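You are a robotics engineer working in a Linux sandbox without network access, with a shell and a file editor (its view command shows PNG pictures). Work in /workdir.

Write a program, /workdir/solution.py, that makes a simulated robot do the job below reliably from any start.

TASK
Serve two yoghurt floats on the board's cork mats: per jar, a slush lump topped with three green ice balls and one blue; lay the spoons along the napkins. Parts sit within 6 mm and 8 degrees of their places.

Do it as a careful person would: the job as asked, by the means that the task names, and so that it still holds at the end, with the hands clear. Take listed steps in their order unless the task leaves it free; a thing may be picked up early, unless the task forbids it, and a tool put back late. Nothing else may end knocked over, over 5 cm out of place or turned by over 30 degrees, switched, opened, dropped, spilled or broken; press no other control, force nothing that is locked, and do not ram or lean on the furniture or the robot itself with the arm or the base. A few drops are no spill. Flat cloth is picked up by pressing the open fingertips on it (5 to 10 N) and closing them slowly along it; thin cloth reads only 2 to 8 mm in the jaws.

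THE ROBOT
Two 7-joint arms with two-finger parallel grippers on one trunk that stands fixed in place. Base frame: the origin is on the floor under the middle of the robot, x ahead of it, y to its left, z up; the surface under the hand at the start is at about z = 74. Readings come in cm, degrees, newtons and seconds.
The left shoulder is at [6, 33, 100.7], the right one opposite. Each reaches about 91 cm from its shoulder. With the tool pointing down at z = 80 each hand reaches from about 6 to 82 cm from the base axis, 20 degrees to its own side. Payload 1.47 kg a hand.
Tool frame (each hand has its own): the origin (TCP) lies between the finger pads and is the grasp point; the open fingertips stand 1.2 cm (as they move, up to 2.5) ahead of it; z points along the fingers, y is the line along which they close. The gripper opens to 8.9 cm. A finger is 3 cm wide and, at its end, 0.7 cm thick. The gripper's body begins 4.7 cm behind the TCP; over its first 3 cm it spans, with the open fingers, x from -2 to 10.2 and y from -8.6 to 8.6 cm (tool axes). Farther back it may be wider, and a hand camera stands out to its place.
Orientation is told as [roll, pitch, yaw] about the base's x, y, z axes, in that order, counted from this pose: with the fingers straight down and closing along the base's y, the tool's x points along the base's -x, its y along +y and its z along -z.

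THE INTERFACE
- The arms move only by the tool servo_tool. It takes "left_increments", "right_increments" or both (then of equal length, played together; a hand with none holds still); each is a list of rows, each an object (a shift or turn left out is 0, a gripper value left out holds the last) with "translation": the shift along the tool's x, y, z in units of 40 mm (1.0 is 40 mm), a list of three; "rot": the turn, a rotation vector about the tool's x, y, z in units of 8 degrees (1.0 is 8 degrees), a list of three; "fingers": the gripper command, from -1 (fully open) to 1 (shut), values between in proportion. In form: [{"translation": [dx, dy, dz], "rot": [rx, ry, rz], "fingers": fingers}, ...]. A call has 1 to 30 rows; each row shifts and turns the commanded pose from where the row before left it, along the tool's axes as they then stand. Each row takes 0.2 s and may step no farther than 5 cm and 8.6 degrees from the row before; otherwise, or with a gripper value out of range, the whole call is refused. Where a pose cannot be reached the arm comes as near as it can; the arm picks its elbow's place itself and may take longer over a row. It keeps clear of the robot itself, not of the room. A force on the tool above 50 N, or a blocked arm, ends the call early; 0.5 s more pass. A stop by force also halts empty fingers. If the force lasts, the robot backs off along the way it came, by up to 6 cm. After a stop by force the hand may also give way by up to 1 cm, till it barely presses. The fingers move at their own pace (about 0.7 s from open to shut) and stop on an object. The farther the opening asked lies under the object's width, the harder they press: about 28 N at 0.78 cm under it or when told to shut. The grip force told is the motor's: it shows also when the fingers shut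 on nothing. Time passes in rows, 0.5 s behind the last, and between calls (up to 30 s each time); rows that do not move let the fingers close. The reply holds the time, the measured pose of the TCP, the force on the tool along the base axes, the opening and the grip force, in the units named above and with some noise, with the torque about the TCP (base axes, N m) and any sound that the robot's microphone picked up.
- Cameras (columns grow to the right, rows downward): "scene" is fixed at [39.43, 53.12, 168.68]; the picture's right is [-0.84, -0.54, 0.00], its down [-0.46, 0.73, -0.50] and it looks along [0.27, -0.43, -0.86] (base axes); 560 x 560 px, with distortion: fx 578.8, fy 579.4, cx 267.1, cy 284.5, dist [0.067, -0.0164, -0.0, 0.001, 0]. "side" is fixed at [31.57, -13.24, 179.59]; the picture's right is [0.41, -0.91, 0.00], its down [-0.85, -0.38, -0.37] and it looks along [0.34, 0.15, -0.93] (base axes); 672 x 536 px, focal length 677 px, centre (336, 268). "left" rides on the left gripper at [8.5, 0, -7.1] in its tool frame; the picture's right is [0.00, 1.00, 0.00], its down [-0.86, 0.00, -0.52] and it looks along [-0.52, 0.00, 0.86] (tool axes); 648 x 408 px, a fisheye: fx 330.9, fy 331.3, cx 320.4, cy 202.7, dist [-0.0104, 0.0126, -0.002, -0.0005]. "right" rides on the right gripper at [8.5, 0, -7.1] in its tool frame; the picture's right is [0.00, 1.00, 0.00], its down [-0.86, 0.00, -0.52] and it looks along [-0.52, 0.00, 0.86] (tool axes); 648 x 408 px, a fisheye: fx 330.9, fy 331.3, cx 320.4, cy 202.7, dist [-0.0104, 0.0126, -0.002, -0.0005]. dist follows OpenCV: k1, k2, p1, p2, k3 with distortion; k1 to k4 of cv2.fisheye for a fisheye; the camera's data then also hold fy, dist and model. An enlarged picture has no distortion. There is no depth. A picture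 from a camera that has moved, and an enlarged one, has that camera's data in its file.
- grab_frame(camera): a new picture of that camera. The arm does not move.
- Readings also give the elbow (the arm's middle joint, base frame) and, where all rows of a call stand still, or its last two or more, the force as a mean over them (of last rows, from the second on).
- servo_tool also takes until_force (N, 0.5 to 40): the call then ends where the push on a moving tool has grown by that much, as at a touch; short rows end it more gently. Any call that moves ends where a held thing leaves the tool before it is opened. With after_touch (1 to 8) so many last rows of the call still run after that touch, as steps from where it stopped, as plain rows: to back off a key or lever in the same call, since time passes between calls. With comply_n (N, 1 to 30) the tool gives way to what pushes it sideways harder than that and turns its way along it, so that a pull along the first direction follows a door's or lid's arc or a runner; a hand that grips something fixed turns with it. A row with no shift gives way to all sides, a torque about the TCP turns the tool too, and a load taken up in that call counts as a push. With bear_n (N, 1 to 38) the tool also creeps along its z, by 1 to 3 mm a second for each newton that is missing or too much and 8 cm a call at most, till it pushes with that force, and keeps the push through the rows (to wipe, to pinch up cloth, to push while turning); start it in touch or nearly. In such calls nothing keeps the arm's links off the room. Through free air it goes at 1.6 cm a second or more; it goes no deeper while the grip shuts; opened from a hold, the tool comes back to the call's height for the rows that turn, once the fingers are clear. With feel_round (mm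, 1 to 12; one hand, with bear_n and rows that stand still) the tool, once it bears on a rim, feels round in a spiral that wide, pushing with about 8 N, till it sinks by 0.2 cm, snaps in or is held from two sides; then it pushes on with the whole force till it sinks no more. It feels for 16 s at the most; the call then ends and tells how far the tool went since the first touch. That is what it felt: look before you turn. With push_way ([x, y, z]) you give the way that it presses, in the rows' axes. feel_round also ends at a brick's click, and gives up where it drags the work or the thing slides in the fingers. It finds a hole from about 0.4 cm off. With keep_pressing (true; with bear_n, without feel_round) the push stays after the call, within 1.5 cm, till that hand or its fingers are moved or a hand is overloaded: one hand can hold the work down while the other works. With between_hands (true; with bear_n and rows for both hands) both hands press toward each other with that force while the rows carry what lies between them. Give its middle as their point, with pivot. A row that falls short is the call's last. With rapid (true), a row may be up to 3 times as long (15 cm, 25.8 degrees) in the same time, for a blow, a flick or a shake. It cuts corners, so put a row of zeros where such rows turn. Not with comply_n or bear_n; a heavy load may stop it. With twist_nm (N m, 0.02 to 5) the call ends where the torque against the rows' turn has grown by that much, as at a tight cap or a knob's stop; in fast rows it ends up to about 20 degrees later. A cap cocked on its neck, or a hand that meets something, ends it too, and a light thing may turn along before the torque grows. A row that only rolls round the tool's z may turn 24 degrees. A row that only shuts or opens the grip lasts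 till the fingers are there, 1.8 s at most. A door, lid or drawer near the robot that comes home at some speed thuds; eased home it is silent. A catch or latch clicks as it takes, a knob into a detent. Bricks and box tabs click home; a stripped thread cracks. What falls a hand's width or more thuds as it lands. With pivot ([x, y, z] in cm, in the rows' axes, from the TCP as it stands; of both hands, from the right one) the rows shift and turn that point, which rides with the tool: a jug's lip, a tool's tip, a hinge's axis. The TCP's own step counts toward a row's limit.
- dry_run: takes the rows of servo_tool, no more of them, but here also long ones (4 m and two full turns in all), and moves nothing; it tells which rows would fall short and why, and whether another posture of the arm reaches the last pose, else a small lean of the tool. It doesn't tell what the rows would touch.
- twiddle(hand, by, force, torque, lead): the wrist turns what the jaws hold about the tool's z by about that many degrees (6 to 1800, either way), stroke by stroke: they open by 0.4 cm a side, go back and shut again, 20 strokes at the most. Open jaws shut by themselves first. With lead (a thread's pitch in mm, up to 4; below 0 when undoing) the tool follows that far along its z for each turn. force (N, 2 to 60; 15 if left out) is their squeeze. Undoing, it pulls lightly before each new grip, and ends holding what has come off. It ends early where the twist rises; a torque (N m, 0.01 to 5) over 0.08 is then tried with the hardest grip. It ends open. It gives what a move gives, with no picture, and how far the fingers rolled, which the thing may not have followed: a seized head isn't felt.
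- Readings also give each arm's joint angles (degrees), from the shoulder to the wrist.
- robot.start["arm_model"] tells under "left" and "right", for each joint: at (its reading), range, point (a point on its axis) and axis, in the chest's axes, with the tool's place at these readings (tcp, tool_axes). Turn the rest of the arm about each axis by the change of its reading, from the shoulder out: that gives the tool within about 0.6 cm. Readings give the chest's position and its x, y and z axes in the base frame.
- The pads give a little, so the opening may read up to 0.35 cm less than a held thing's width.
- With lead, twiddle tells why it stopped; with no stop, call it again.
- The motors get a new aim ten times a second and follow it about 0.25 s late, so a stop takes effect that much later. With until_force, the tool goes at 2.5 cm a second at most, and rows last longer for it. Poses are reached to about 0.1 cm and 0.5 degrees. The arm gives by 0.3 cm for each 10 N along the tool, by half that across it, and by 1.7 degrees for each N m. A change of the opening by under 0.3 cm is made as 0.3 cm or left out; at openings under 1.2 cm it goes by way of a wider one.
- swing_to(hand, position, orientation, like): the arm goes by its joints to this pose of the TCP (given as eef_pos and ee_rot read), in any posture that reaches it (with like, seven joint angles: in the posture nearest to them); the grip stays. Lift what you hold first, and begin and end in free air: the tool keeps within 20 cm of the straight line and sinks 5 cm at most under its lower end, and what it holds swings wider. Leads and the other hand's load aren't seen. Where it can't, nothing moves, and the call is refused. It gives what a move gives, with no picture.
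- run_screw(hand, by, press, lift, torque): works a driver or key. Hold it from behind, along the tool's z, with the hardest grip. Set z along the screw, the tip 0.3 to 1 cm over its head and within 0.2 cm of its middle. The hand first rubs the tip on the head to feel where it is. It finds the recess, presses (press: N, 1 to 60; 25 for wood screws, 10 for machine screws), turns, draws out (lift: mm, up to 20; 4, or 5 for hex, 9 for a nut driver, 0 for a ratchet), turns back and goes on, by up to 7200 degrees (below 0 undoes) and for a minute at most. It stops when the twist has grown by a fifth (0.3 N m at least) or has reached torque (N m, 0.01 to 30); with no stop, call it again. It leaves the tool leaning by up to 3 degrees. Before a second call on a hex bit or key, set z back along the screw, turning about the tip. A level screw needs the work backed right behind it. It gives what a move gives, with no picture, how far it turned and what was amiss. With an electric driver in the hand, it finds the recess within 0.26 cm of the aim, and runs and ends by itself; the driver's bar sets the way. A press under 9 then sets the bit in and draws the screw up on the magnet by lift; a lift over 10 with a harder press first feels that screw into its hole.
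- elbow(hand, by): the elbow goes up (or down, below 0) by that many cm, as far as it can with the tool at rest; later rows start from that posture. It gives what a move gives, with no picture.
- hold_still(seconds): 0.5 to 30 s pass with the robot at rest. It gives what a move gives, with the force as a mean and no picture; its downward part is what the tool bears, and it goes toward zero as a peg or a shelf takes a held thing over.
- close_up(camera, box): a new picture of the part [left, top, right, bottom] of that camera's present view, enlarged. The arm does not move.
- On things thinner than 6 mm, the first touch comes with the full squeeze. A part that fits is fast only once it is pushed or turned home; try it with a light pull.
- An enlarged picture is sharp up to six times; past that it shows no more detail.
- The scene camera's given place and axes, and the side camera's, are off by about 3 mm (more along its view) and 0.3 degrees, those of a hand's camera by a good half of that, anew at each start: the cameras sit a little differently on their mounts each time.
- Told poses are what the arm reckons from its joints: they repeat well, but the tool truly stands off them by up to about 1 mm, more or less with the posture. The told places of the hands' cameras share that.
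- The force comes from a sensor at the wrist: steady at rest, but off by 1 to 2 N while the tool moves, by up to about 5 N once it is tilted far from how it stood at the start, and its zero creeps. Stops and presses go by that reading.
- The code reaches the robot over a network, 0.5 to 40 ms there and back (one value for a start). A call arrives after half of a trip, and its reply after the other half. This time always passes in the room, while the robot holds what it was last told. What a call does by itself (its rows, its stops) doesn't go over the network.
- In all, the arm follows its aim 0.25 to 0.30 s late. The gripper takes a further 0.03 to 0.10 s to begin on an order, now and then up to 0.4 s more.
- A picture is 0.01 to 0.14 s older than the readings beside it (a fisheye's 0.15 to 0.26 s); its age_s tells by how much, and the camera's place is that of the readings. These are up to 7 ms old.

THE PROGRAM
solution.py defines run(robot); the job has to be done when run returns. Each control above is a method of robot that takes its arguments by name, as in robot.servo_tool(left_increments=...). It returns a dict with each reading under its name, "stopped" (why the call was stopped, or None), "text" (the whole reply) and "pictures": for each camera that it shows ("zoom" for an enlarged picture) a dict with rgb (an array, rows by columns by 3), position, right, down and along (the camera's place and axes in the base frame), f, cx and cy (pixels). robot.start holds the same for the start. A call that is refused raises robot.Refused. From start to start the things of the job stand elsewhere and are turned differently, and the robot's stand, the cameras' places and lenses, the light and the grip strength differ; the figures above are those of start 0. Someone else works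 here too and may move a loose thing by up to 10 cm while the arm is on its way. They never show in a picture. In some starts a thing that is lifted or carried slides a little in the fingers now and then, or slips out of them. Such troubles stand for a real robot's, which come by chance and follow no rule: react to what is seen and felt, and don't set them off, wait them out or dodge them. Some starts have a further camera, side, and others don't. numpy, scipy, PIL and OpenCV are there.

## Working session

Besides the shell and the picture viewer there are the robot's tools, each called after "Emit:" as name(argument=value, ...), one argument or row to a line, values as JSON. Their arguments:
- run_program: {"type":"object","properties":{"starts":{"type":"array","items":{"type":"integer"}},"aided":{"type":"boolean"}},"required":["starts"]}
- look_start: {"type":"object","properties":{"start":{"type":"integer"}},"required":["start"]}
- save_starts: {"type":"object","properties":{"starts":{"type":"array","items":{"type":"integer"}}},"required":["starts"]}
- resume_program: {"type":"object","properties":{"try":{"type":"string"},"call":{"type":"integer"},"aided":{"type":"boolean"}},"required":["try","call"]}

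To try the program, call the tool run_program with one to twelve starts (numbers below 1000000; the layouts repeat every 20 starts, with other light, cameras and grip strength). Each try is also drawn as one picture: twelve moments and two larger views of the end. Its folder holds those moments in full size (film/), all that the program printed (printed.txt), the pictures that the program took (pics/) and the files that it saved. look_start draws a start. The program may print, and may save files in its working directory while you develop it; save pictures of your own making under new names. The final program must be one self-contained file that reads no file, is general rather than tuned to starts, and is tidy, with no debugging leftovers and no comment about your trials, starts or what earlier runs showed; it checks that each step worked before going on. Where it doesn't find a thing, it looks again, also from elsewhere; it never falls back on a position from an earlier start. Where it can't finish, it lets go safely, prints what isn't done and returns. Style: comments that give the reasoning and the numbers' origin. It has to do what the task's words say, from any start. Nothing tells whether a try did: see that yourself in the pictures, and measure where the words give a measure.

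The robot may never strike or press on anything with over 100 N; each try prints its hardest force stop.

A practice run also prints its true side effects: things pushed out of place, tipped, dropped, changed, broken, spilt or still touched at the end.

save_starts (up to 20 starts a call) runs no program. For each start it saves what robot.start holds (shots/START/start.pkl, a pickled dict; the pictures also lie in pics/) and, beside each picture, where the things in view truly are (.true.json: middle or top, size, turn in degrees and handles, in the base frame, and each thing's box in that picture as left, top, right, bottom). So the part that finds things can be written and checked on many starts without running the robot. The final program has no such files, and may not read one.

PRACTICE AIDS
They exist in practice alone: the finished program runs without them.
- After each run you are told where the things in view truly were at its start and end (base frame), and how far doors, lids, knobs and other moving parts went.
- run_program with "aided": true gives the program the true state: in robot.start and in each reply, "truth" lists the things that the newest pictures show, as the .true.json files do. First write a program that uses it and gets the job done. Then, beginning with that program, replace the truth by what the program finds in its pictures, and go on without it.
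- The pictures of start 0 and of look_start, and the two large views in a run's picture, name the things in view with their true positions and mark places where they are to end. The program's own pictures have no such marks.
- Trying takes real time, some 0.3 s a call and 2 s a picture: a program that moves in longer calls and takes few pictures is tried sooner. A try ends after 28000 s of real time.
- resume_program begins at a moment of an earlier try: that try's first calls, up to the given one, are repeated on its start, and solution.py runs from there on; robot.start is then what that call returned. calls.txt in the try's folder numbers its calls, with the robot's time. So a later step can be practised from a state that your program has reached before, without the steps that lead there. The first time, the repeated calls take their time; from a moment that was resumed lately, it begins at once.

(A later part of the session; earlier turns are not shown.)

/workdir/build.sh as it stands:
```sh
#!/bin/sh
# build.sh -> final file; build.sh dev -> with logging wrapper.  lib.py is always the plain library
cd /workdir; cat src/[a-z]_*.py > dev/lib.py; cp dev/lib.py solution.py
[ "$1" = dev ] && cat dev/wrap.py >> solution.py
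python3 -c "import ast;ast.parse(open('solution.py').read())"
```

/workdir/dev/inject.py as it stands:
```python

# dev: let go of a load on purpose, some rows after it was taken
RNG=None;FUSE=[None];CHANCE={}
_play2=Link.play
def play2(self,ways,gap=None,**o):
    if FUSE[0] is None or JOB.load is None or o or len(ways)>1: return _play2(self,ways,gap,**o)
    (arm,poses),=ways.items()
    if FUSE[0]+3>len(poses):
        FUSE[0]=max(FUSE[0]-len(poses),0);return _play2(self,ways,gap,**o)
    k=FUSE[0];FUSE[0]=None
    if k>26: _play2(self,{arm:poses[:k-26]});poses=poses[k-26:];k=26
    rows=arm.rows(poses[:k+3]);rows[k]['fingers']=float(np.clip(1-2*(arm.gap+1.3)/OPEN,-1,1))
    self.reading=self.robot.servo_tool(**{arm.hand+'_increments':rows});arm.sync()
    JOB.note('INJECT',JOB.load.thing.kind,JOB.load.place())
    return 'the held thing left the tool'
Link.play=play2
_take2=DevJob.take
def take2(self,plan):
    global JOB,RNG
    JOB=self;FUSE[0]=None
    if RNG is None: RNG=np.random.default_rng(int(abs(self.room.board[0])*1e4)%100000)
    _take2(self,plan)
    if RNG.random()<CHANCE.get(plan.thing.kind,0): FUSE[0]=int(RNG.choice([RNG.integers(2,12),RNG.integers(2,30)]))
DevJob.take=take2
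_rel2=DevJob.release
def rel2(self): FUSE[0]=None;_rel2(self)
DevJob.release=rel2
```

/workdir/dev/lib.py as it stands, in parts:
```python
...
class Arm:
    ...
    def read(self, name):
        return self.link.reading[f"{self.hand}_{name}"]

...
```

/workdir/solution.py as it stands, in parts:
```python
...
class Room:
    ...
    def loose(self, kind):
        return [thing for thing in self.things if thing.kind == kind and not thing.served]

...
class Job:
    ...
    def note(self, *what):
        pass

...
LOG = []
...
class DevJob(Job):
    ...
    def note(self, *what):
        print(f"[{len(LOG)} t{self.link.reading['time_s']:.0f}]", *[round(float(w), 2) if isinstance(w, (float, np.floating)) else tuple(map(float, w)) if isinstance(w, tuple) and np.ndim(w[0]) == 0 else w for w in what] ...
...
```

```bash
cd /workdir && cat > dev/x_sp2.py <<'E'

class SJob(DevJob):
    every=False
    def survey(self):
        self.every=True
        try: super().survey()
        finally: self.every=False
        self.note('rest',self.room.rest,*[t.place for t in self.room.loose('spoon')])
    def missing(self):
        return [s for s in super().missing() if self.every or s.kind in ONLY]
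def run(robot):
  try: SJob(robot).run()
  except Exception: print('CRASH', traceback.format_exc()[-500:])
  json.dump(LOG, open('log.json', 'w'))
ONLY=('jar','spoon')
import builtins
def print(*a,**k):
    if 'file' in k or 'CRASH' in a: builtins.print(*a,**k)
E
./build.sh dev; cat dev/inject.py dev/x_sp2.py >> solution.py; echo 'CHANCE.update(spoon=.55)' >> solution.py
```

```text
(no output)
```

Emit:
run_program(
  starts=[657,677,640,642,644,650,656,659,649,643,652,651],
  aided=true,
)

```text
start 657: the program ran to its end; ended at 1873 s after 1017 calls; force stops 0; side effects: none; picture: runs/045_start657/film.png
truly, at the start (base frame, cm): serving board middle [64.3, -7.0, 74.9], turned 5.0 degrees; glass jar middle [83.3, 30.5, 78.6], turned 162.0 degrees; slush lump middle [47.5, 26.6, 75.7], turned -51.0 degrees; float spoon middle [71.2, -31.0, 76.1], turned -110.0 degrees; green ice ball middle [77.0, -43.7, 75.2], turned -101.0 degrees; green ice ball middle [62.1, -45.6, 75.2], turned -14.0 degrees; green ice ball middle [53.1, -35.2, 75.7], turned -86.0 degrees; blue ice ball middle [78.9, -22.1, 75.2], turned -140.0 degrees; glass jar middle [76.1, 11.4, 78.6], turned 36.0 degrees; slush lump middle [52.6, 20.4, 75.7], turned -51.0 degrees; float spoon middle [69.4, -35.9, 76.1], turned -110.0 degrees; green ice ball middle [39.4, -35.3, 75.2], turned 41.0 degrees; green ice ball middle [66.8, -20.8, 75.2], turned -18.0 degrees; green ice ball middle [35.8, -45.2, 75.2], turned 19.0 degrees; blue ice ball middle [33.8, -27.9, 75.2], turned 107.0 degrees; ice ball mould middle [55.6, -33.1, 74.4], turned -90.0 degrees
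truly, at the end (base frame, cm): serving board middle [64.3, -7.0, 74.9], turned 5.0 degrees; glass jar middle [69.3, -6.5, 79.8], turned 132.0 degrees; slush lump middle [47.5, 26.6, 75.7], turned -51.0 degrees; float spoon middle [61.5, -7.3, 76.2], turned 6.0 degrees; green ice ball middle [77.0, -43.7, 75.2], turned -101.0 degrees; green ice ball middle [62.1, -45.6, 75.2], turned -14.0 degrees; green ice ball middle [53.1, -35.2, 75.7], turned -86.0 degrees; blue ice ball middle [78.9, -22.1, 75.2], turned -140.0 degrees; glass jar middle [53.4, -8.0, 79.8], turned -13.0 degrees; slush lump middle [52.6, 20.4, 75.7], turned -51.0 degrees; float spoon middle [79.2, -11.3, 76.3], turned 18.0 degrees; green ice ball middle [39.4, -35.3, 75.2], turned 41.0 degrees; green ice ball middle [66.8, -20.8, 75.2], turned -18.0 degrees; green ice ball middle [35.8, -45.2, 75.2], turned 19.0 degrees; blue ice ball middle [33.8, -27.9, 75.2], turned 107.0 degrees; ice ball mould middle [55.6, -33.1, 74.4], turned -90.0 degrees

start 677: the program ran to its end; ended at 1507 s after 941 calls; force stops 0; side effects: none; picture: runs/045_start677/film.png
truly, at the start (base frame, cm): serving board middle [64.3, -7.0, 74.9], turned 5.0 degrees; glass jar middle [83.3, 30.5, 78.6], turned 162.0 degrees; slush lump middle [47.5, 26.6, 75.7], turned -51.0 degrees; float spoon middle [71.2, -31.0, 76.1], turned -110.0 degrees; green ice ball middle [77.1, -43.6, 75.2], turned -101.0 degrees; green ice ball middle [62.1, -45.6, 75.2], turned -14.0 degrees; green ice ball middle [53.1, -35.2, 75.7], turned -86.0 degrees; blue ice ball middle [78.9, -22.0, 75.2], turned -140.0 degrees; glass jar middle [76.1, 11.4, 78.6], turned 36.0 degrees; slush lump middle [52.6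, 20.4, 75.7], turned -51.0 degrees; float spoon middle [69.4, -35.9, 76.1], turned -110.0 degrees; green ice ball middle [39.4, -35.2, 75.2], turned 41.0 degrees; green ice ball middle [66.8, -20.7, 75.2], turned -18.0 degrees; green ice ball middle [35.9, -45.2, 75.2], turned 19.0 degrees; blue ice ball middle [33.9, -27.9, 75.2], turned 107.0 degrees; slush dish middle [50.0, 23.5, 74.4], turned -51.0 degrees
truly, at the end (base frame, cm): serving board middle [64.3, -7.0, 74.9], turned 5.0 degrees; glass jar middle [69.4, -6.6, 79.8], turned 132.0 degrees; slush lump middle [47.5, 26.6, 75.7], turned -51.0 degrees; float spoon middle [62.3, -29.7, 75.9], turned -90.0 degrees; green ice ball middle [77.1, -43.6, 75.2], turned -101.0 degrees; green ice ball middle [62.1, -45.6, 75.2], turned -14.0 degrees; green ice ball middle [53.1, -35.2, 75.7], turned -86.0 degrees; blue ice ball middle [78.9, -22.0, 75.2], turned -140.0 degrees; glass jar middle [53.3, -8.1, 79.8], turned 6.0 degrees; slush lump middle [52.6, 20.4, 75.7], turned -51.0 degrees; float spoon middle [61.3, -7.0, 76.2], turned 6.0 degrees; green ice ball middle [39.4, -35.2, 75.2], turned 41.0 degrees; green ice ball middle [66.8, -20.7, 75.2], turned -18.0 degrees; green ice ball middle [35.9, -45.2, 75.2], turned 19.0 degrees; blue ice ball middle [33.9, -27.9, 75.2], turned 107.0 degrees; ice ball mould middle [55.6, -33.1, 74.4], turned -90.0 degrees

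start 640: the program ran to its end; ended at 435 s after 252 calls; force stops 0; side effects: none; picture: runs/045_start640/film.png
truly, at the start (base frame, cm): serving board middle [72.7, 3.4, 74.9], turned 95.0 degrees; glass jar middle [70.4, 43.0, 78.6], turned -114.0 degrees; slush lump middle [56.8, 40.8, 75.7], turned -79.0 degrees; float spoon middle [76.9, -18.6, 76.1], turned -97.0 degrees; green ice ball middle [54.2, 3.0, 75.2], turned 37.0 degrees; green ice ball middle [52.5, -37.7, 75.2], turned 174.0 degrees; green ice ball middle [57.3, -3.5, 75.2], turned 18.0 degrees; blue ice ball middle [52.1, -6.5, 75.2], turned -139.0 degrees; glass jar middle [55.7, 18.6, 78.6], turned -150.0 degrees; slush lump middle [58.3, 33.0, 75.7], turned -79.0 degrees; float spoon middle [76.2, -23.8, 76.1], turned -97.0 degrees; green ice ball middle [59.5, 7.4, 75.2], turned 148.0 degrees; green ice ball middle [59.8, -10.2, 75.2], turned 175.0 degrees; green ice ball middle [66.6, -39.6, 75.2], turned -160.0 degrees; blue ice ball middle [40.4, -5.1, 75.2], turned -157.0 degrees; ice ball mould middle [60.5, -24.0, 74.4], turned -90.0 degrees
truly, at the end (base frame, cm): serving board middle [72.7, 3.4, 74.9], turned 95.0 degrees; glass jar middle [72.3, 8.4, 79.8], turned -144.0 degrees; slush lump middle [56.8, 40.8, 75.7], turned -79.0 degrees; float spoon middle [71.6, 16.2, 76.2], turned 95.0 degrees; green ice ball middle [54.2, 3.0, 75.2], turned 37.0 degrees; green ice ball middle [52.5, -37.7, 75.2], turned 174.0 degrees; green ice ball middle [57.3, -3.5, 75.2], turned 18.0 degrees; blue ice ball middle [52.1, -6.5, 75.2], turned -139.0 degrees; glass jar middle [73.8, -7.6, 79.8], turned -180.0 degrees; slush lump middle [58.3, 33.0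, 75.7], turned -79.0 degrees; float spoon middle [73.0, 0.3, 76.2], turned 95.0 degrees; green ice ball middle [59.5, 7.4, 75.2], turned 148.0 degrees; green ice ball middle [59.8, -10.2, 75.2], turned 175.0 degrees; green ice ball middle [66.6, -39.6, 75.2], turned -160.0 degrees; blue ice ball middle [40.4, -5.1, 75.2], turned -157.0 degrees; slush dish middle [57.6, 36.9, 74.4], turned -79.0 degrees

start 642: the program ran to its end; ended at 1286 s after 753 calls; force stops 0; side effects: none; picture: runs/045_start642/film.png
truly, at the start (base frame, cm): serving board middle [65.3, 1.7, 74.9], turned -178.0 degrees; glass jar middle [61.3, 22.7, 78.6], turned -52.0 degrees; slush lump middle [37.6, 32.0, 75.7], turned -77.0 degrees; float spoon middle [75.5, -23.3, 76.1], turned -91.0 degrees; green ice ball middle [77.5, -10.4, 75.2], turned 55.0 degrees; green ice ball middle [69.7, -9.8, 75.2], turned 2.0 degrees; green ice ball middle [45.1, -33.2, 75.2], turned 90.0 degrees; blue ice ball middle [44.3, -4.3, 75.2], turned 120.0 degrees; glass jar middle [74.4, 24.4, 78.6], turned -44.0 degrees; slush lump middle [39.4, 24.3, 75.7], turned -77.0 degrees; float spoon middle [75.3, -28.5, 76.1], turned -91.0 degrees; green ice ball middle [46.1, -8.8, 75.2], turned -169.0 degrees; green ice ball middle [39.4, 10.9, 75.2], turned 152.0 degrees; green ice ball middle [41.2, -19.3, 75.2], turned -64.0 degrees; blue ice ball middle [62.8, -11.1, 75.2], turned 61.0 degrees; slush dish middle [38.5, 28.1, 74.4], turned -77.0 degrees
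truly, at the end (base frame, cm): serving board middle [65.3, 1.7, 74.9], turned -178.0 degrees; glass jar middle [76.2, 2.2, 79.8], turned -68.0 degrees; slush lump middle [37.6, 32.0, 75.7], turned -77.0 degrees; float spoon middle [68.3, 1.8, 76.2], turned -179.0 degrees; green ice ball middle [77.5, -10.4, 75.2], turned 55.0 degrees; green ice ball middle [69.7, -9.8, 75.2], turned 2.0 degrees; green ice ball middle [45.1, -33.2, 75.2], turned 90.0 degrees; blue ice ball middle [44.3, -4.2, 75.2], turned 116.0 degrees; glass jar middle [60.4, 1.7, 79.8], turned -75.0 degrees; slush lump middle [39.4, 24.3, 75.7], turned -77.0 degrees; float spoon middle [52.1, 1.5, 76.2], turned -176.0 degrees; green ice ball middle [41.2, -5.5, 75.2], turned -144.0 degrees; green ice ball middle [39.4, 10.9, 75.2], turned 152.0 degrees; green ice ball middle [41.2, -19.3, 75.2], turned -64.0 degrees; blue ice ball middle [62.8, -11.1, 75.2], turned 61.0 degrees; slush dish middle [38.5, 28.1, 74.4], turned -77.0 degrees

start 644: the program ran to its end; ended at 582 s after 380 calls; force stops 0; side effects: none; picture: runs/045_start644/film.png
truly, at the start (base frame, cm): serving board middle [62.7, -0.4, 74.9], turned -3.0 degrees; glass jar middle [83.6, 37.1, 78.6], turned -130.0 degrees; slush lump middle [66.5, 35.9, 75.7], turned -98.0 degrees; float spoon middle [75.3, -20.5, 76.1], turned -87.0 degrees; green ice ball middle [54.3, -11.9, 75.2], turned 166.0 degrees; green ice ball middle [78.0, -11.7, 75.2], turned 133.0 degrees; green ice ball middle [55.8, -41.9, 75.2], turned 132.0 degrees; blue ice ball middle [47.7, -31.1, 75.2], turned 34.0 degrees; glass jar middle [78.9, 17.9, 78.6], turned -110.0 degrees; slush lump middle [65.4, 28.0, 75.7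], turned -98.0 degrees; float spoon middle [75.6, -25.7, 76.1], turned -87.0 degrees; green ice ball middle [43.6, -22.3, 75.2], turned -130.0 degrees; green ice ball middle [40.4, -11.9, 75.2], turned -21.0 degrees; green ice ball middle [83.5, -33.4, 75.2], turned -52.0 degrees; blue ice ball middle [49.3, -25.2, 75.2], turned 14.0 degrees; slush dish middle [65.9, 31.9, 74.4], turned -98.0 degrees
truly, at the end (base frame, cm): serving board middle [62.7, -0.4, 74.9], turned -3.0 degrees; glass jar middle [67.6, -0.5, 79.8], turned -161.0 degrees; slush lump middle [66.5, 35.9, 75.7], turned -98.0 degrees; float spoon middle [59.8, -0.1, 76.2], turned -3.0 degrees; green ice ball middle [54.3, -11.9, 75.2], turned 166.0 degrees; green ice ball middle [107.5, -40.2, 75.2], turned -29.0 degrees; green ice ball middle [55.8, -41.9, 75.2], turned 132.0 degrees; blue ice ball middle [47.7, -31.1, 75.2], turned 34.0 degrees; glass jar middle [51.7, 0.3, 79.8], turned -130.0 degrees; slush lump middle [65.4, 28.0, 75.7], turned -98.0 degrees; float spoon middle [75.7, -0.9, 76.2], turned -3.0 degrees; green ice ball middle [43.6, -22.3, 75.2], turned -130.0 degrees; green ice ball middle [40.4, -11.9, 75.2], turned -21.0 degrees; green ice ball middle [83.5, -33.4, 75.2], turned -52.0 degrees; blue ice ball middle [49.3, -25.2, 75.2], turned 14.0 degrees

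start 650: the program ran to its end; ended at 420 s after 268 calls; force stops 0; side effects: none; picture: runs/045_start650/film.png
truly, at the start (base frame, cm): serving board middle [45.7, 7.6, 74.9], turned 162.0 degrees; glass jar middle [64.9, 31.0, 78.6], turned -108.0 degrees; slush lump middle [48.6, 40.3, 75.7], turned -89.0 degrees; float spoon middle [71.0, -20.9, 76.1], turned -108.0 degrees; green ice ball middle [77.7, -9.9, 75.2], turned -34.0 degrees; green ice ball middle [58.8, -7.6, 75.2], turned -159.0 degrees; green ice ball middle [50.6, -39.2, 75.2], turned 55.0 degrees; blue ice ball middle [69.2, -2.5, 75.2], turned 178.0 degrees; glass jar middle [72.3, 15.6, 78.6], turned 160.0 degrees; slush lump middle [48.7, 32.3, 75.7], turned -89.0 degrees; float spoon middle [69.4, -25.8, 76.1], turned -108.0 degrees; green ice ball middle [49.1, -7.8, 75.2], turned 8.0 degrees; green ice ball middle [72.5, -7.8, 75.2], turned -36.0 degrees; green ice ball middle [78.0, -32.6, 75.2], turned 129.0 degrees; blue ice ball middle [70.5, -14.0, 75.2], turned 167.0 degrees; ice ball mould middle [55.5, -24.0, 74.4], turned -90.0 degrees
truly, at the end (base frame, cm): serving board middle [45.7, 7.5, 74.9], turned 162.0 degrees; glass jar middle [56.0, 4.1, 79.8], turned -137.0 degrees; slush lump middle [48.6, 40.3, 75.7], turned -89.0 degrees; float spoon middle [48.6, 6.6, 76.2], turned 162.0 degrees; green ice ball middle [77.7, -9.9, 75.2], turned -34.0 degrees; green ice ball middle [58.8, -7.6, 75.2], turned -159.0 degrees; green ice ball middle [50.6, -39.2, 75.2], turned 55.0 degrees; blue ice ball middle [69.2, -2.5, 75.2], turned 178.0 degrees; glass jar middle [41.0, 9.0, 79.8], turned 145.0 degrees; slush lump middle [48.7, 32.3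, 75.7], turned -89.0 degrees; float spoon middle [33.3, 11.4, 76.2], turned 162.0 degrees; green ice ball middle [49.1, -7.8, 75.2], turned 8.0 degrees; green ice ball middle [72.5, -7.8, 75.2], turned -36.0 degrees; green ice ball middle [78.0, -32.6, 75.2], turned 129.0 degrees; blue ice ball middle [70.5, -14.0, 75.2], turned 167.0 degrees; slush dish middle [48.6, 36.3, 74.4], turned -89.0 degrees

start 656: the program ran to its end; ended at 2123 s after 1221 calls; force stops 0; side effects: none; picture: runs/045_start656/film.png
truly, at the start (base frame, cm): serving board middle [68.3, 15.8, 74.9], turned 99.0 degrees; glass jar middle [44.8, 20.2, 78.6], turned 125.0 degrees; slush lump middle [56.4, 50.4, 75.7], turned -101.0 degrees; float spoon middle [75.3, -12.2, 76.1], turned -99.0 degrees; green ice ball middle [81.6, 7.4, 75.2], turned 65.0 degrees; green ice ball middle [41.7, -17.7, 75.2], turned 72.0 degrees; green ice ball middle [84.3, -6.8, 75.2], turned -112.0 degrees; blue ice ball middle [49.8, 1.8, 75.2], turned -23.0 degrees; glass jar middle [76.1, 42.6, 78.6], turned 10.0 degrees; slush lump middle [55.0, 42.5, 75.7], turned -101.0 degrees; float spoon middle [74.5, -17.4, 76.1], turned -99.0 degrees; green ice ball middle [51.6, -17.8, 75.2], turned 46.0 degrees; green ice ball middle [51.5, -24.5, 75.2], turned -35.0 degrees; green ice ball middle [69.9, -28.0, 75.2], turned -143.0 degrees; blue ice ball middle [78.1, -4.5, 75.2], turned 21.0 degrees; ice ball mould middle [60.5, -14.0, 74.4], turned -90.0 degrees
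truly, at the end (base frame, cm): serving board middle [68.3, 15.8, 74.9], turned 99.0 degrees; glass jar middle [70.1, 4.9, 79.8], turned 110.0 degrees; slush lump middle [56.4, 50.4, 75.7], turned -101.0 degrees; float spoon middle [66.1, 28.6, 76.2], turned 100.0 degrees; green ice ball middle [81.6, 7.4, 75.2], turned 65.0 degrees; green ice ball middle [41.7, -17.7, 75.2], turned 72.0 degrees; green ice ball middle [84.3, -6.8, 75.2], turned -112.0 degrees; blue ice ball middle [49.8, 1.8, 75.2], turned -23.0 degrees; glass jar middle [67.5, 20.7, 79.8], turned -19.0 degrees; slush lump middle [55.0, 42.5, 75.7], turned -101.0 degrees; float spoon middle [68.8, 12.9, 76.2], turned 100.0 degrees; green ice ball middle [51.6, -17.8, 75.2], turned 46.0 degrees; green ice ball middle [51.5, -24.5, 75.2], turned -35.0 degrees; green ice ball middle [69.9, -28.0, 75.2], turned -143.0 degrees; blue ice ball middle [78.1, -4.5, 75.2], turned 21.0 degrees; slush dish middle [55.7, 46.5, 74.4], turned -101.0 degrees

start 659: the program ran to its end; ended at 2424 s after 1438 calls; force stops 0; side effects: none; picture: runs/045_start659/film.png
truly, at the start (base frame, cm): serving board middle [41.1, -2.3, 74.9], turned -169.0 degrees; glass jar middle [66.2, 17.9, 78.6], turned -3.0 degrees; slush lump middle [57.1, 36.9, 75.7], turned -80.0 degrees; float spoon middle [71.1, -29.7, 76.1], turned -99.0 degrees; green ice ball middle [34.7, -35.7, 75.2], turned 11.0 degrees; green ice ball middle [76.1, -41.5, 75.2], turned 136.0 degrees; green ice ball middle [67.5, -10.8, 75.2], turned -176.0 degrees; blue ice ball middle [36.7, -22.7, 75.2], turned -46.0 degrees; glass jar middle [71.3, -2.8, 78.6], turned 92.0 degrees; slush lump middle [58.4, 29.0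, 75.7], turned -80.0 degrees; float spoon middle [70.3, -34.8, 76.1], turned -99.0 degrees; green ice ball middle [60.0, -43.7, 75.2], turned 134.0 degrees; green ice ball middle [38.2, -16.7, 75.2], turned -1.0 degrees; green ice ball middle [66.4, -42.4, 75.2], turned 51.0 degrees; blue ice ball middle [45.9, -34.8, 75.2], turned 29.0 degrees; ice ball mould middle [55.5, -29.0, 74.4], turned -90.0 degrees
truly, at the end (base frame, cm): serving board middle [41.0, -2.6, 74.9], turned -168.0 degrees; glass jar middle [51.8, -0.5, 79.8], turned -17.0 degrees; slush lump middle [57.1, 36.9, 75.7], turned -80.0 degrees; float spoon middle [43.9, -1.9, 76.2], turned -169.0 degrees; green ice ball middle [34.7, -38.2, 75.2], turned -21.0 degrees; green ice ball middle [76.1, -41.5, 75.2], turned 136.0 degrees; green ice ball middle [67.5, -10.8, 75.2], turned -176.0 degrees; blue ice ball middle [34.5, -33.7, 75.2], turned 79.0 degrees; glass jar middle [40.1, -13.3, 79.2], turned 47.0 degrees; slush lump middle [58.4, 29.0, 75.7], turned -80.0 degrees; float spoon middle [28.4, -5.3, 76.2], turned -168.0 degrees; green ice ball middle [60.0, -43.7, 75.2], turned 134.0 degrees; green ice ball middle [23.8, -33.3, 75.2], turned -63.0 degrees; green ice ball middle [66.4, -42.4, 75.2], turned 51.0 degrees; blue ice ball middle [45.9, -34.8, 75.2], turned 29.0 degrees; slush dish middle [57.7, 33.0, 74.4], turned -80.0 degrees

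start 649: the program ran to its end; ended at 1672 s after 972 calls; force stops 0; side effects: none; picture: runs/045_start649/film.png
truly, at the start (base frame, cm): serving board middle [61.5, -1.6, 74.9], turned -97.0 degrees; glass jar middle [82.7, 17.2, 78.6], turned 86.0 degrees; slush lump middle [56.2, 30.4, 75.7], turned -125.0 degrees; float spoon middle [71.4, -26.4, 76.1], turned -87.0 degrees; green ice ball middle [39.4, -9.7, 75.2], turned -155.0 degrees; green ice ball middle [50.0, -44.8, 75.2], turned -50.0 degrees; green ice ball middle [31.0, -21.4, 75.2], turned 159.0 degrees; blue ice ball middle [49.7, 7.0, 75.2], turned -97.0 degrees; glass jar middle [84.1, 31.7, 78.6], turned 138.0 degrees; slush lump middle [51.7, 23.9, 75.7], turned -125.0 degrees; float spoon middle [71.6, -31.6, 76.1], turned -87.0 degrees; green ice ball middle [44.7, -18.5, 75.2], turned -91.0 degrees; green ice ball middle [76.0, -19.0, 75.2], turned 168.0 degrees; green ice ball middle [59.7, -43.2, 75.2], turned -35.0 degrees; blue ice ball middle [45.7, -34.8, 75.2], turned -89.0 degrees; ice ball mould middle [55.5, -29.0, 74.4], turned -90.0 degrees
truly, at the end (base frame, cm): serving board middle [61.5, -1.6, 74.9], turned -97.0 degrees; glass jar middle [61.0, -6.5, 79.8], turned 71.0 degrees; slush lump middle [56.2, 30.4, 75.7], turned -125.0 degrees; float spoon middle [60.7, -12.4, 76.2], turned 60.0 degrees; green ice ball middle [39.4, -9.7, 75.2], turned -155.0 degrees; green ice ball middle [50.0, -44.8, 75.2], turned -50.0 degrees; green ice ball middle [31.0, -21.4, 75.2], turned 159.0 degrees; blue ice ball middle [49.7, 7.0, 75.2], turned -97.0 degrees; glass jar middle [62.8, 9.4, 79.8], turned 108.0 degrees; slush lump middle [51.7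, 23.9, 75.7], turned -125.0 degrees; float spoon middle [62.0, 1.4, 76.2], turned -96.0 degrees; green ice ball middle [44.7, -18.5, 75.2], turned -91.0 degrees; green ice ball middle [76.0, -19.0, 75.2], turned 168.0 degrees; green ice ball middle [59.7, -43.2, 75.2], turned -35.0 degrees; blue ice ball middle [45.7, -34.8, 75.2], turned -89.0 degrees; ice ball mould middle [55.5, -29.0, 74.4], turned -90.0 degrees

start 643: the program ran to its end; ended at 385 s after 267 calls; force stops 0; side effects: none; picture: runs/045_start643/film.png
truly, at the start (base frame, cm): serving board middle [59.8, 4.4, 74.9], turned -92.0 degrees; glass jar middle [60.1, 30.2, 78.6], turned -101.0 degrees; slush lump middle [43.6, 30.7, 75.7], turned -95.0 degrees; float spoon middle [73.1, -20.2, 76.1], turned -104.0 degrees; green ice ball middle [41.2, -13.8, 75.2], turned -170.0 degrees; green ice ball middle [34.8, -18.7, 75.2], turned -136.0 degrees; green ice ball middle [83.4, -5.8, 75.2], turned 91.0 degrees; blue ice ball middle [40.3, -36.3, 75.2], turned 58.0 degrees; glass jar middle [76.8, 26.4, 78.6], turned -22.0 degrees; slush lump middle [42.9, 22.7, 75.7], turned -95.0 degrees; float spoon middle [71.8, -25.2, 76.1], turned -104.0 degrees; green ice ball middle [70.5, -4.4, 75.2], turned -51.0 degrees; green ice ball middle [42.2, 7.1, 75.2], turned 115.0 degrees; green ice ball middle [73.2, 14.6, 75.2], turned -105.0 degrees; blue ice ball middle [75.6, -7.7, 75.2], turned -71.0 degrees; slush dish middle [43.2, 26.7, 74.4], turned -95.0 degrees
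truly, at the end (base frame, cm): serving board middle [59.8, 4.4, 74.9], turned -92.0 degrees; glass jar middle [60.1, 15.5, 79.8], turned -116.0 degrees; slush lump middle [43.6, 30.7, 75.7], turned -95.0 degrees; float spoon middle [59.5, -8.5, 76.2], turned -92.0 degrees; green ice ball middle [41.2, -13.8, 75.2], turned -170.0 degrees; green ice ball middle [34.8, -18.7, 75.2], turned -136.0 degrees; green ice ball middle [83.4, -5.8, 75.2], turned 91.0 degrees; blue ice ball middle [40.3, -36.3, 75.2], turned 58.0 degrees; glass jar middle [59.8, -0.7, 79.8], turned -52.0 degrees; slush lump middle [42.9, 22.7, 75.7], turned -95.0 degrees; float spoon middle [60.0, 7.5, 76.2], turned -92.0 degrees; green ice ball middle [70.5, -4.4, 75.2], turned -51.0 degrees; green ice ball middle [42.2, 7.1, 75.2], turned 115.0 degrees; green ice ball middle [73.2, 14.6, 75.2], turned -105.0 degrees; blue ice ball middle [75.6, -7.7, 75.2], turned -71.0 degrees; slush dish middle [43.2, 26.7, 74.4], turned -95.0 degrees

start 652: the program ran to its end; ended at 867 s after 520 calls; force stops 0; side effects: none; picture: runs/045_start652/film.png
truly, at the start (base frame, cm): serving board middle [57.4, 9.2, 74.9], turned -89.0 degrees; glass jar middle [69.5, 44.5, 78.6], turned 18.0 degrees; slush lump middle [51.1, 41.1, 75.7], turned -77.0 degrees; float spoon middle [74.1, -18.0, 76.1], turned -100.0 degrees; green ice ball middle [50.3, -38.1, 75.2], turned 30.0 degrees; green ice ball middle [45.1, 2.3, 75.2], turned -161.0 degrees; green ice ball middle [35.6, -14.0, 75.2], turned -80.0 degrees; blue ice ball middle [46.5, -8.2, 75.2], turned 145.0 degrees; glass jar middle [76.6, 8.4, 78.6], turned 176.0 degrees; slush lump middle [52.9, 33.3, 75.7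], turned -77.0 degrees; float spoon middle [73.2, -23.1, 76.1], turned -100.0 degrees; green ice ball middle [69.3, 4.1, 75.2], turned 179.0 degrees; green ice ball middle [38.6, 9.1, 75.2], turned -172.0 degrees; green ice ball middle [74.9, -7.1, 75.2], turned 71.0 degrees; blue ice ball middle [41.9, -20.0, 75.2], turned 99.0 degrees; slush dish middle [52.0, 37.2, 74.4], turned -77.0 degrees
truly, at the end (base frame, cm): serving board middle [57.4, 9.2, 74.9], turned -89.0 degrees; glass jar middle [57.1, 20.2, 79.8], turned -11.0 degrees; slush lump middle [51.1, 41.1, 75.7], turned -77.0 degrees; float spoon middle [57.5, 12.2, 76.2], turned -89.0 degrees; green ice ball middle [50.3, -38.1, 75.2], turned 30.0 degrees; green ice ball middle [45.1, 2.3, 75.2], turned -161.0 degrees; green ice ball middle [35.6, -14.0, 75.2], turned -80.0 degrees; blue ice ball middle [46.5, -8.2, 75.2], turned 145.0 degrees; glass jar middle [57.5, 4.1, 79.8], turned 161.0 degrees; slush lump middle [52.9, 33.3, 75.7], turned -77.0 degrees; float spoon middle [57.6, -3.9, 76.2], turned -89.0 degrees; green ice ball middle [69.3, 4.1, 75.2], turned 179.0 degrees; green ice ball middle [38.6, 9.1, 75.2], turned -172.0 degrees; green ice ball middle [74.9, -7.1, 75.2], turned 71.0 degrees; blue ice ball middle [41.9, -20.0, 75.2], turned 99.0 degrees; slush dish middle [52.0, 37.2, 74.4], turned -77.0 degrees

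start 651: the program ran to its end; ended at 581 s after 372 calls; force stops 0; side effects: none; picture: runs/045_start651/film.png
truly, at the start (base frame, cm): serving board middle [69.4, 17.4, 74.9], turned -84.0 degrees; glass jar middle [52.7, 23.5, 78.6], turned -166.0 degrees; slush lump middle [53.4, 51.0, 75.7], turned -59.0 degrees; float spoon middle [80.8, -5.4, 76.1], turned -75.0 degrees; green ice ball middle [69.1, -3.5, 75.2], turned 161.0 degrees; green ice ball middle [47.1, -22.6, 75.2], turned 86.0 degrees; green ice ball middle [41.4, -27.9, 75.2], turned -56.0 degrees; blue ice ball middle [36.3, -7.7, 75.2], turned 85.0 degrees; glass jar middle [78.3, 53.2, 78.6], turned 117.0 degrees; slush lump middle [57.5, 44.1, 75.7], turned -59.0 degrees; float spoon middle [82.1, -10.4, 76.1], turned -75.0 degrees; green ice ball middle [73.1, -25.3, 75.2], turned 169.0 degrees; green ice ball middle [47.8, 14.2, 75.2], turned 138.0 degrees; green ice ball middle [41.2, 7.6, 75.2], turned 51.0 degrees; blue ice ball middle [49.0, 8.7, 75.2], turned -100.0 degrees; slush dish middle [55.4, 47.6, 74.4], turned -59.0 degrees
truly, at the end (base frame, cm): serving board middle [69.4, 17.4, 74.9], turned -84.0 degrees; glass jar middle [68.1, 28.4, 79.8], turned -151.0 degrees; slush lump middle [53.4, 51.0, 75.7], turned -59.0 degrees; float spoon middle [70.9, 4.5, 76.2], turned -84.0 degrees; green ice ball middle [69.1, -3.5, 75.2], turned 161.0 degrees; green ice ball middle [47.1, -22.6, 75.2], turned 86.0 degrees; green ice ball middle [41.4, -27.9, 75.2], turned -56.0 degrees; blue ice ball middle [36.3, -7.7, 75.2], turned 85.0 degrees; glass jar middle [69.8, 12.4, 79.8], turned 87.0 degrees; slush lump middle [57.5, 44.1, 75.7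], turned -59.0 degrees; float spoon middle [69.2, 20.4, 76.2], turned -84.0 degrees; green ice ball middle [73.1, -25.3, 75.2], turned 169.0 degrees; green ice ball middle [47.8, 14.2, 75.2], turned 138.0 degrees; green ice ball middle [41.2, 7.6, 75.2], turned 51.0 degrees; blue ice ball middle [49.0, 8.7, 75.2], turned -100.0 degrees; slush dish middle [55.4, 47.6, 74.4], turned -59.0 degrees
```

```bash
cd /workdir; for s in 657 677; do echo == $s; grep -E "INJECT|TROUBLE|plan spoon|rest|short|check spoon 2" runs/045_start$s/notes.txt | cut -c1-140 | head -42; done
```

```text
== 657
[8 t31] rest [ 68.15 -32.66  74.8  249.96] [ 71.26 -30.97  76.1  250.02] [ 69.56 -35.91  76.1  250.11]
[18 t145] plan spoon 1 right [ 69.56 -35.91  76.1  250.11] (-2.7249999999999996, 90.0, 24.0, 0.0) 90.0 24.0 -1.63
[21 t178] INJECT spoon [  66.04  -34.9    78.55 -103.3 ]
TROUBLE the spoon is not in the fingers
[29 t208] rest [ 68.12 -32.67  74.8  249.96] [ 71.25 -31.1   76.1  250.15] [ 63.96 -33.95  76.1   70.32]
[33 t236] plan spoon 1 right [ 71.25 -31.1   76.1  250.15] (-2.7249999999999996, 90.0, 24.0, 0.0) 90.0 24.0 -1.68
[38 t283] plan spoon 2 right [ 63.96 -33.95  76.1   70.32] (-4.0249999999999995, 270.0, -16.0, 10.0) 270.0 -16.0 -14.54
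TROUBLE the spoon is not in the fingers
[49 t351] rest [ 68.22 -32.61  74.8  249.64] [ 67.16 -33.13  75.3  140.22]
[54 t385] plan spoon 2 right [ 67.16 -33.13  75.3  140.22] (-1.4249999999999996, 90.0, -24.0, 0.0) 90.0 -24.0 -20.42
TROUBLE the spoon is not in the fingers
[64 t448] rest [ 68.22 -32.6   74.8  249.58] [ 67.83 -33.69  75.3  141.63]
[69 t479] plan spoon 2 right [ 67.83 -33.69  75.3  141.63] (-2.7249999999999996, 270.0, 32.0, 0.0) 270.0 32.0 -20.01
[71 t510] INJECT spoon [  64.36  -32.     78.41 -213.  ]
TROUBLE the spoon is not in the fingers
[79 t542] rest [ 68.25 -32.62  74.8  249.51] [ 68.71 -34.67  75.3  164.8 ]
[84 t607] plan spoon 2 right [ 68.71 -34.67  75.3  164.8 ] (-2.7249999999999996, 270.0, 40.0, -5.0) 270.0 40.0 -19.12
[86 t644] INJECT spoon [  59.29  -27.7    78.4  -184.5 ]
TROUBLE the spoon is not in the fingers
[94 t676] rest [ 68.27 -32.63  74.8  249.57] [ 62.73 -25.36  74.5  339.81]
[99 t734] plan spoon 2 right [ 62.73 -25.36  74.5  339.81] (-0.12499999999999956, 90.0, -24.0, 5.0) 90.0 -24.0 -20.66
[101 t781] plan spoon 2 right [37.99  3.04 74.29  0.2 ] (-2.7249999999999996, 90.0, 0.0, 0.0) 90.0 0.0 -20.65
[103 t825] plan spoon 2 right [ 38.02   2.99  74.5  -60.  ] (-2.7249999999999996, 90.0, 40.0, -10.0) 90.0 40.0 -8.44
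[108 t885] check spoon 2 [ -0.12  -5.48  -0.04 173.7 ] 90.0
[110 t916] INJECT spoon [  76.94  -11.27   81.87 -180.7 ]
TROUBLE the spoon is not in the fingers
[118 t951] rest [ 68.26 -32.61  74.8  249.65] [76.41 -6.75 76.2  33.77]
TROUBLE no spoon can be reached
[131 t1052] rest [ 68.26 -32.65  74.8  249.59] [76.83 -6.82 76.2  33.93]
TROUBLE no spoon can be reached
[144 t1154] rest [ 68.25 -32.64  74.8  249.59] [76.8 -6.8 76.2 33.9]
TROUBLE no spoon can be reached
[157 t1246] rest [ 68.26 -32.61  74.8  249.58] [76.81 -6.78 76.2  33.94]
TROUBLE no spoon can be reached
[170 t1347] rest [ 68.27 -32.62  74.8  249.53] [76.78 -6.81 76.2  33.94]
TROUBLE no spoon can be reached
[183 t1437] rest [ 68.24 -32.61  74.8  249.61] [76.76 -6.76 76.2  33.89]
TROUBLE no spoon can be reached
[196 t1524] rest [ 68.26 -32.61  74.8  249.52] [76.74 -6.76 76.2  33.74]
TROUBLE no spoon can be reached
[209 t1615] rest [ 68.26 -32.63  74.8  249.57] [76.77 -6.79 76.2  33.9 ]
TROUBLE no spoon can be reached
== 677
[8 t38] rest [ 68.16 -32.49  74.8  250.26] [ 69.52 -35.78  76.1  250.  ] [ 71.31 -30.88  76.1  249.97]
[18 t156] plan spoon 1 right [ 71.31 -30.88  76.1  249.97] (-2.7249999999999996, 90.0, 24.0, 0.0) 90.0 24.0 -1.77
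[21 t185] INJECT spoon [ 56.35 -29.03  77.12 -82.8 ]
TROUBLE the spoon is not in the fingers
[29 t222] rest [ 68.16 -32.48  74.8  250.34] [ 69.52 -35.78  76.1  250.05] [ 62.37 -29.43  74.5  273.64]
[33 t250] plan spoon 1 right [ 69.52 -35.78  76.1  250.05] (-2.7249999999999996, 90.0, 24.0, 0.0) 90.0 24.0 -1.95
[38 t295] plan spoon 2 right [ 62.37 -29.43  74.5  273.64] (-0.12499999999999956, 90.0, -24.0, 0.0) 90.0 -24.0 -29.15
TROUBLE the spoon is not where it was
[47 t338] rest [ 68.13 -32.48  74.8  250.07] [ 62.57 -29.54  74.5  273.29]
TROUBLE no spoon can be reached
[60 t421] rest [ 68.14 -32.48  74.8  250.11] [ 62.32 -29.42  74.5  273.64]
[65 t451] plan spoon 2 right [ 62.32 -29.42  74.5  273.64] (-0.12499999999999956, 90.0, -24.0, 0.0) 90.0 -24.0 -26.81
TROUBLE the spoon is not where it was
[75 t498] rest [ 68.13 -32.5   74.8  250.04] [ 62.45 -29.54  74.5  273.4 ]
TROUBLE no spoon can be reached
[88 t582] rest [ 68.13 -32.46  74.8  250.15] [ 62.3  -29.35  74.5  273.73]
[93 t616] plan spoon 2 right [ 62.3  -29.35  74.5  273.73] (-0.12499999999999956, 90.0, -24.0, 0.0) 90.0 -24.0 -21.94
TROUBLE the spoon is not in the fingers
[103 t675] rest [ 68.25 -32.28  74.8  251.97] [ 62.5  -29.4   74.5  274.38]
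[108 t706] plan spoon 2 right [ 62.5  -29.4   74.5  274.38] (-0.12499999999999956, 90.0, -24.0, 5.0) 90.0 -24.0 -26.62
TROUBLE the spoon is not where it was
[117 t751] rest [ 68.26 -32.28  74.8  252.01] [ 62.47 -29.37  74.5  274.5 ]
[122 t781] plan spoon 2 right [ 62.47 -29.37  74.5  274.5 ] (-0.12499999999999956, 90.0, -24.0, 5.0) 90.0 -24.0 -28.47
TROUBLE the spoon is not where it was
[131 t825] rest [ 68.24 -32.29  74.8  252.07] [ 62.46 -29.4   74.5  274.23]
[136 t858] plan spoon 2 right [ 62.46 -29.4   74.5  274.23] (-0.12499999999999956, 90.0, -24.0, 5.0) 90.0 -24.0 -27.2
TROUBLE the spoon is not where it was
[145 t900] rest [ 68.25 -32.29  74.8  252.02] [ 62.47 -29.41  74.5  274.2 ]
[150 t935] plan spoon 2 right [ 62.47 -29.41  74.5  274.2 ] (-0.12499999999999956, 90.0, -24.0, 5.0) 90.0 -24.0 -29.02
TROUBLE the spoon is not where it was
[159 t978] rest [ 68.24 -32.31  74.8  252.01] [ 62.24 -29.3   74.5  274.66]
[164 t1008] plan spoon 2 right [ 62.24 -29.3   74.5  274.66] (-0.12499999999999956, 90.0, -16.0, 0.0) 90.0 -16.0 -21.55
TROUBLE the spoon is not in the fingers
[174 t1065] rest [ 68.41 -32.52  74.8  253.59] [ 62.59 -29.55  74.5  272.92]
[179 t1113] plan spoon 2 right [ 62.59 -29.55  74.5  272.92] (-0.12499999999999956, 90.0, -24.0, 0.0) 90.0 -24.0 -23.7
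TROUBLE the spoon is not where it was
[189 t1163] rest [ 68.43 -32.47  74.8  253.61] [ 62.59 -29.48  74.5  273.14]
[194 t1212] plan spoon 2 right [ 62.59 -29.48  74.5  273.14] (-0.12499999999999956, 90.0, -24.0, 0.0) 90.0 -24.0 -23.82
TROUBLE the spoon is not where it was
[204 t1269] rest [ 68.44 -32.48  74.8  253.54] [ 62.55 -29.48  74.5  273.2 ]
[209 t1309] plan spoon 2 right [ 62.55 -29.48  74.5  273.2 ] (-0.12499999999999956, 90.0, -24.0, 0.0) 90.0 -24.0 -22.14
TROUBLE the spoon is not where it was
```

```bash
cd /workdir; for r in runs/02[2-6]* runs/036* runs/037* runs/044* runs/045*; do python3 - $r <<'E'
import sys,re
L=open(sys.argv[1]+'/notes.txt').read().splitlines();out=[];n=0
for i,l in enumerate(L):
    if ' took ' in l: n+=1
    if 'left the tool' in l or 'slid down' in l:
        k=[x for x in L[:i] if ' plan ' in x][-1].split()[3];out.append(f"{k}#{n}")
if out: print(sys.argv[1][5:],n,*out)
E
done; for s in 659 649 656; do echo == $s; grep -E "INJECT|TROUBLE|short" runs/045_start$s/notes.txt | cut -c1-80 | sed 's/TROUBLE the/T/' | tr '\n' ';' | cut -c1-1800; echo; done
```

```text
022_start148 14 spoon#14
037_start169 15 spoon#14
037_start379 18 jar#2 lump#4 lump#5
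044_start169 18 spoon#17
044_start526 15 jar#1
044_start590 19 jar#1 jar#1
045_start642 12 spoon#8
045_start644 7 jar#1
045_start657 11 spoon#5
== 659
[21 t200] INJECT spoon [  63.98  -26.57   78.27 -111.5 ];T spoon is not in the fingers;[36 t298] INJECT spoon [  60.68  -29.12   78.44 -116.1 ];T spoon is not in the fingers;[55 t448] INJECT spoon [  44.22   -2.18   82.75 -168.3 ];T spoon is not in the fingers;[72 t579] INJECT spoon [  38.12   14.96   76.93 -270.3 ];T spoon is not in the fingers;[93 t782] INJECT spoon [  38.18   15.11   77.04 -270.1 ];T spoon is not in the fingers;[113 t937] INJECT spoon [ 66.29 -31.68  80.23 -97.9 ];T spoon is not in the fingers;[129 t1050] INJECT spoon [  56.17  -29.64   79.92 -112.6 ];T spoon is not in the fingers;[147 t1219] INJECT spoon [  27.84   -4.47   78.15 -168.9 ];T spoon is not in the fingers;[163 t1318] INJECT spoon [  28.     -4.47   78.14 -170.6 ];T spoon is not in the fingers;T spoon is not where it was;[193 t1528] INJECT spoon [  28.06   -4.79   80.36 -172.  ];T spoon is not in the fingers;T spoon is not where it was;[233 t1832] INJECT spoon [  27.31    0.86   82.81 -351.3 ];T spoon is not in the fingers;[248 t1926] INJECT spoon [  26.42    1.38   79.95 -329.  ];T spoon is not in the fingers;[263 t2024] INJECT spoon [  26.      2.03   85.17 -331.3 ];T spoon is not in the fingers;   short: right [ 27.  -2.  81. -79.  16.   5.] [ 12.  14.  80. -18.  17.   5.] ;   short: right [ 12.  14. 100. -18.  17.   5.] [ 12.  14.  80. -18.  17.   5.] ;   short: right [ 12.  14. 100. -18.  17.   5.] [ 12.  14.  80. -18.  17.   5.] ;   short: right [ 12.  14. 100. -18.  17.   5.] [ 12.  14.  80. -18.  17.   5.] ;   short: right [ 12.  14. 100. -18.  17.   5.] [ 12.  14.  80. -18.  17.   5.] ;   short: right [ 12.  14. 100. -18.  17.   5.]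 [ 12.  14.  80. -18.  17.   5.] ;   short: right [ 12.  14. 100. -18.  17.   5.] [ 12.  14.  80. -18.  17.   5.] ;   short: right [ 12.  14. 100. -18

== 649
[26 t225] INJECT spoon [ 68.8  -23.91  78.25 -88.6 ];T spoon is not in the fingers;T spoon is not where it was;T spoon is not in the fingers;[74 t535] INJECT spoon [ 67.25 -22.29  77.46 -90.  ];T spoon is not in the fingers;[94 t689] INJECT spoon [ 60.09 -14.29  86.58 -94.9 ];T spoon is not in the fingers;TROUBLE no spoon can be reached;TROUBLE no spoon can be reached;TROUBLE no spoon can be reached;TROUBLE no spoon can be reached;TROUBLE no spoon can be reached;TROUBLE no spoon can be reached;TROUBLE no spoon can be reached;TROUBLE no spoon can be reached;TROUBLE no spoon can be reached;TROUBLE no spoon can be reached;TROUBLE no spoon can be reached;

== 656
[30 t346] INJECT spoon [  49.01   33.79   77.52 -282.9 ];T spoon is not in the fingers;[46 t460] INJECT spoon [  50.89   32.78   78.84 -300.1 ];T spoon is not in the fingers;[62 t581] INJECT spoon [  65.22   28.81   80.3  -261.9 ];T spoon is not in the fingers;[78 t703] INJECT spoon [  65.44   30.56   77.89 -264.  ];T spoon is not in the fingers;[94 t815] INJECT spoon [  64.23   32.92   77.59 -255.3 ];T spoon is not in the fingers;[110 t929] INJECT spoon [  63.71   36.19   77.14 -231.3 ];T spoon is not in the fingers;[130 t1082] INJECT spoon [  66.42   28.81   78.55 -259.8 ];T spoon is not in the fingers;[146 t1206] INJECT spoon [  58.16   30.71   78.38 -261.  ];T spoon is not in the fingers;[162 t1315] INJECT spoon [  66.03   28.6    78.22 -260.5 ];T spoon is not in the fingers;[178 t1431] INJECT spoon [  65.98   28.59   78.21 -260.4 ];T spoon is not in the fingers;[198 t1590] INJECT spoon [  52.45   32.04   78.17 -261.8 ];T spoon is not in the fingers;[214 t1703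] INJECT spoon [  60.31   34.01   77.47 -271.6 ];T spoon is not in the fingers;[236 t1908] INJECT spoon [  37.86    3.06   77.09 -270.1 ];T spoon is not in the fingers;
Traceback (most recent call last):
  File "<stdin>", line 6, in <module>
IndexError: list index out of range
Traceback (most recent call last):
  File "<stdin>", line 6, in <module>
IndexError: list index out of range
Traceback (most recent call last):
  File "<stdin>", line 6, in <module>
IndexError: list index out of range
Traceback (most recent call last):
  File "<stdin>", line 6, in <module>
IndexError: list index out of range
Traceback (most recent call last):
  File "<stdin>", line 6, in <module>
IndexError: list index out of range
Traceback (most recent call last):
  File "<stdin>", line 6, in <module>
IndexError: list index out of range
Traceback (most recent call last):
  File "<stdin>", line 6, in <module>
IndexError: list index out of range
```

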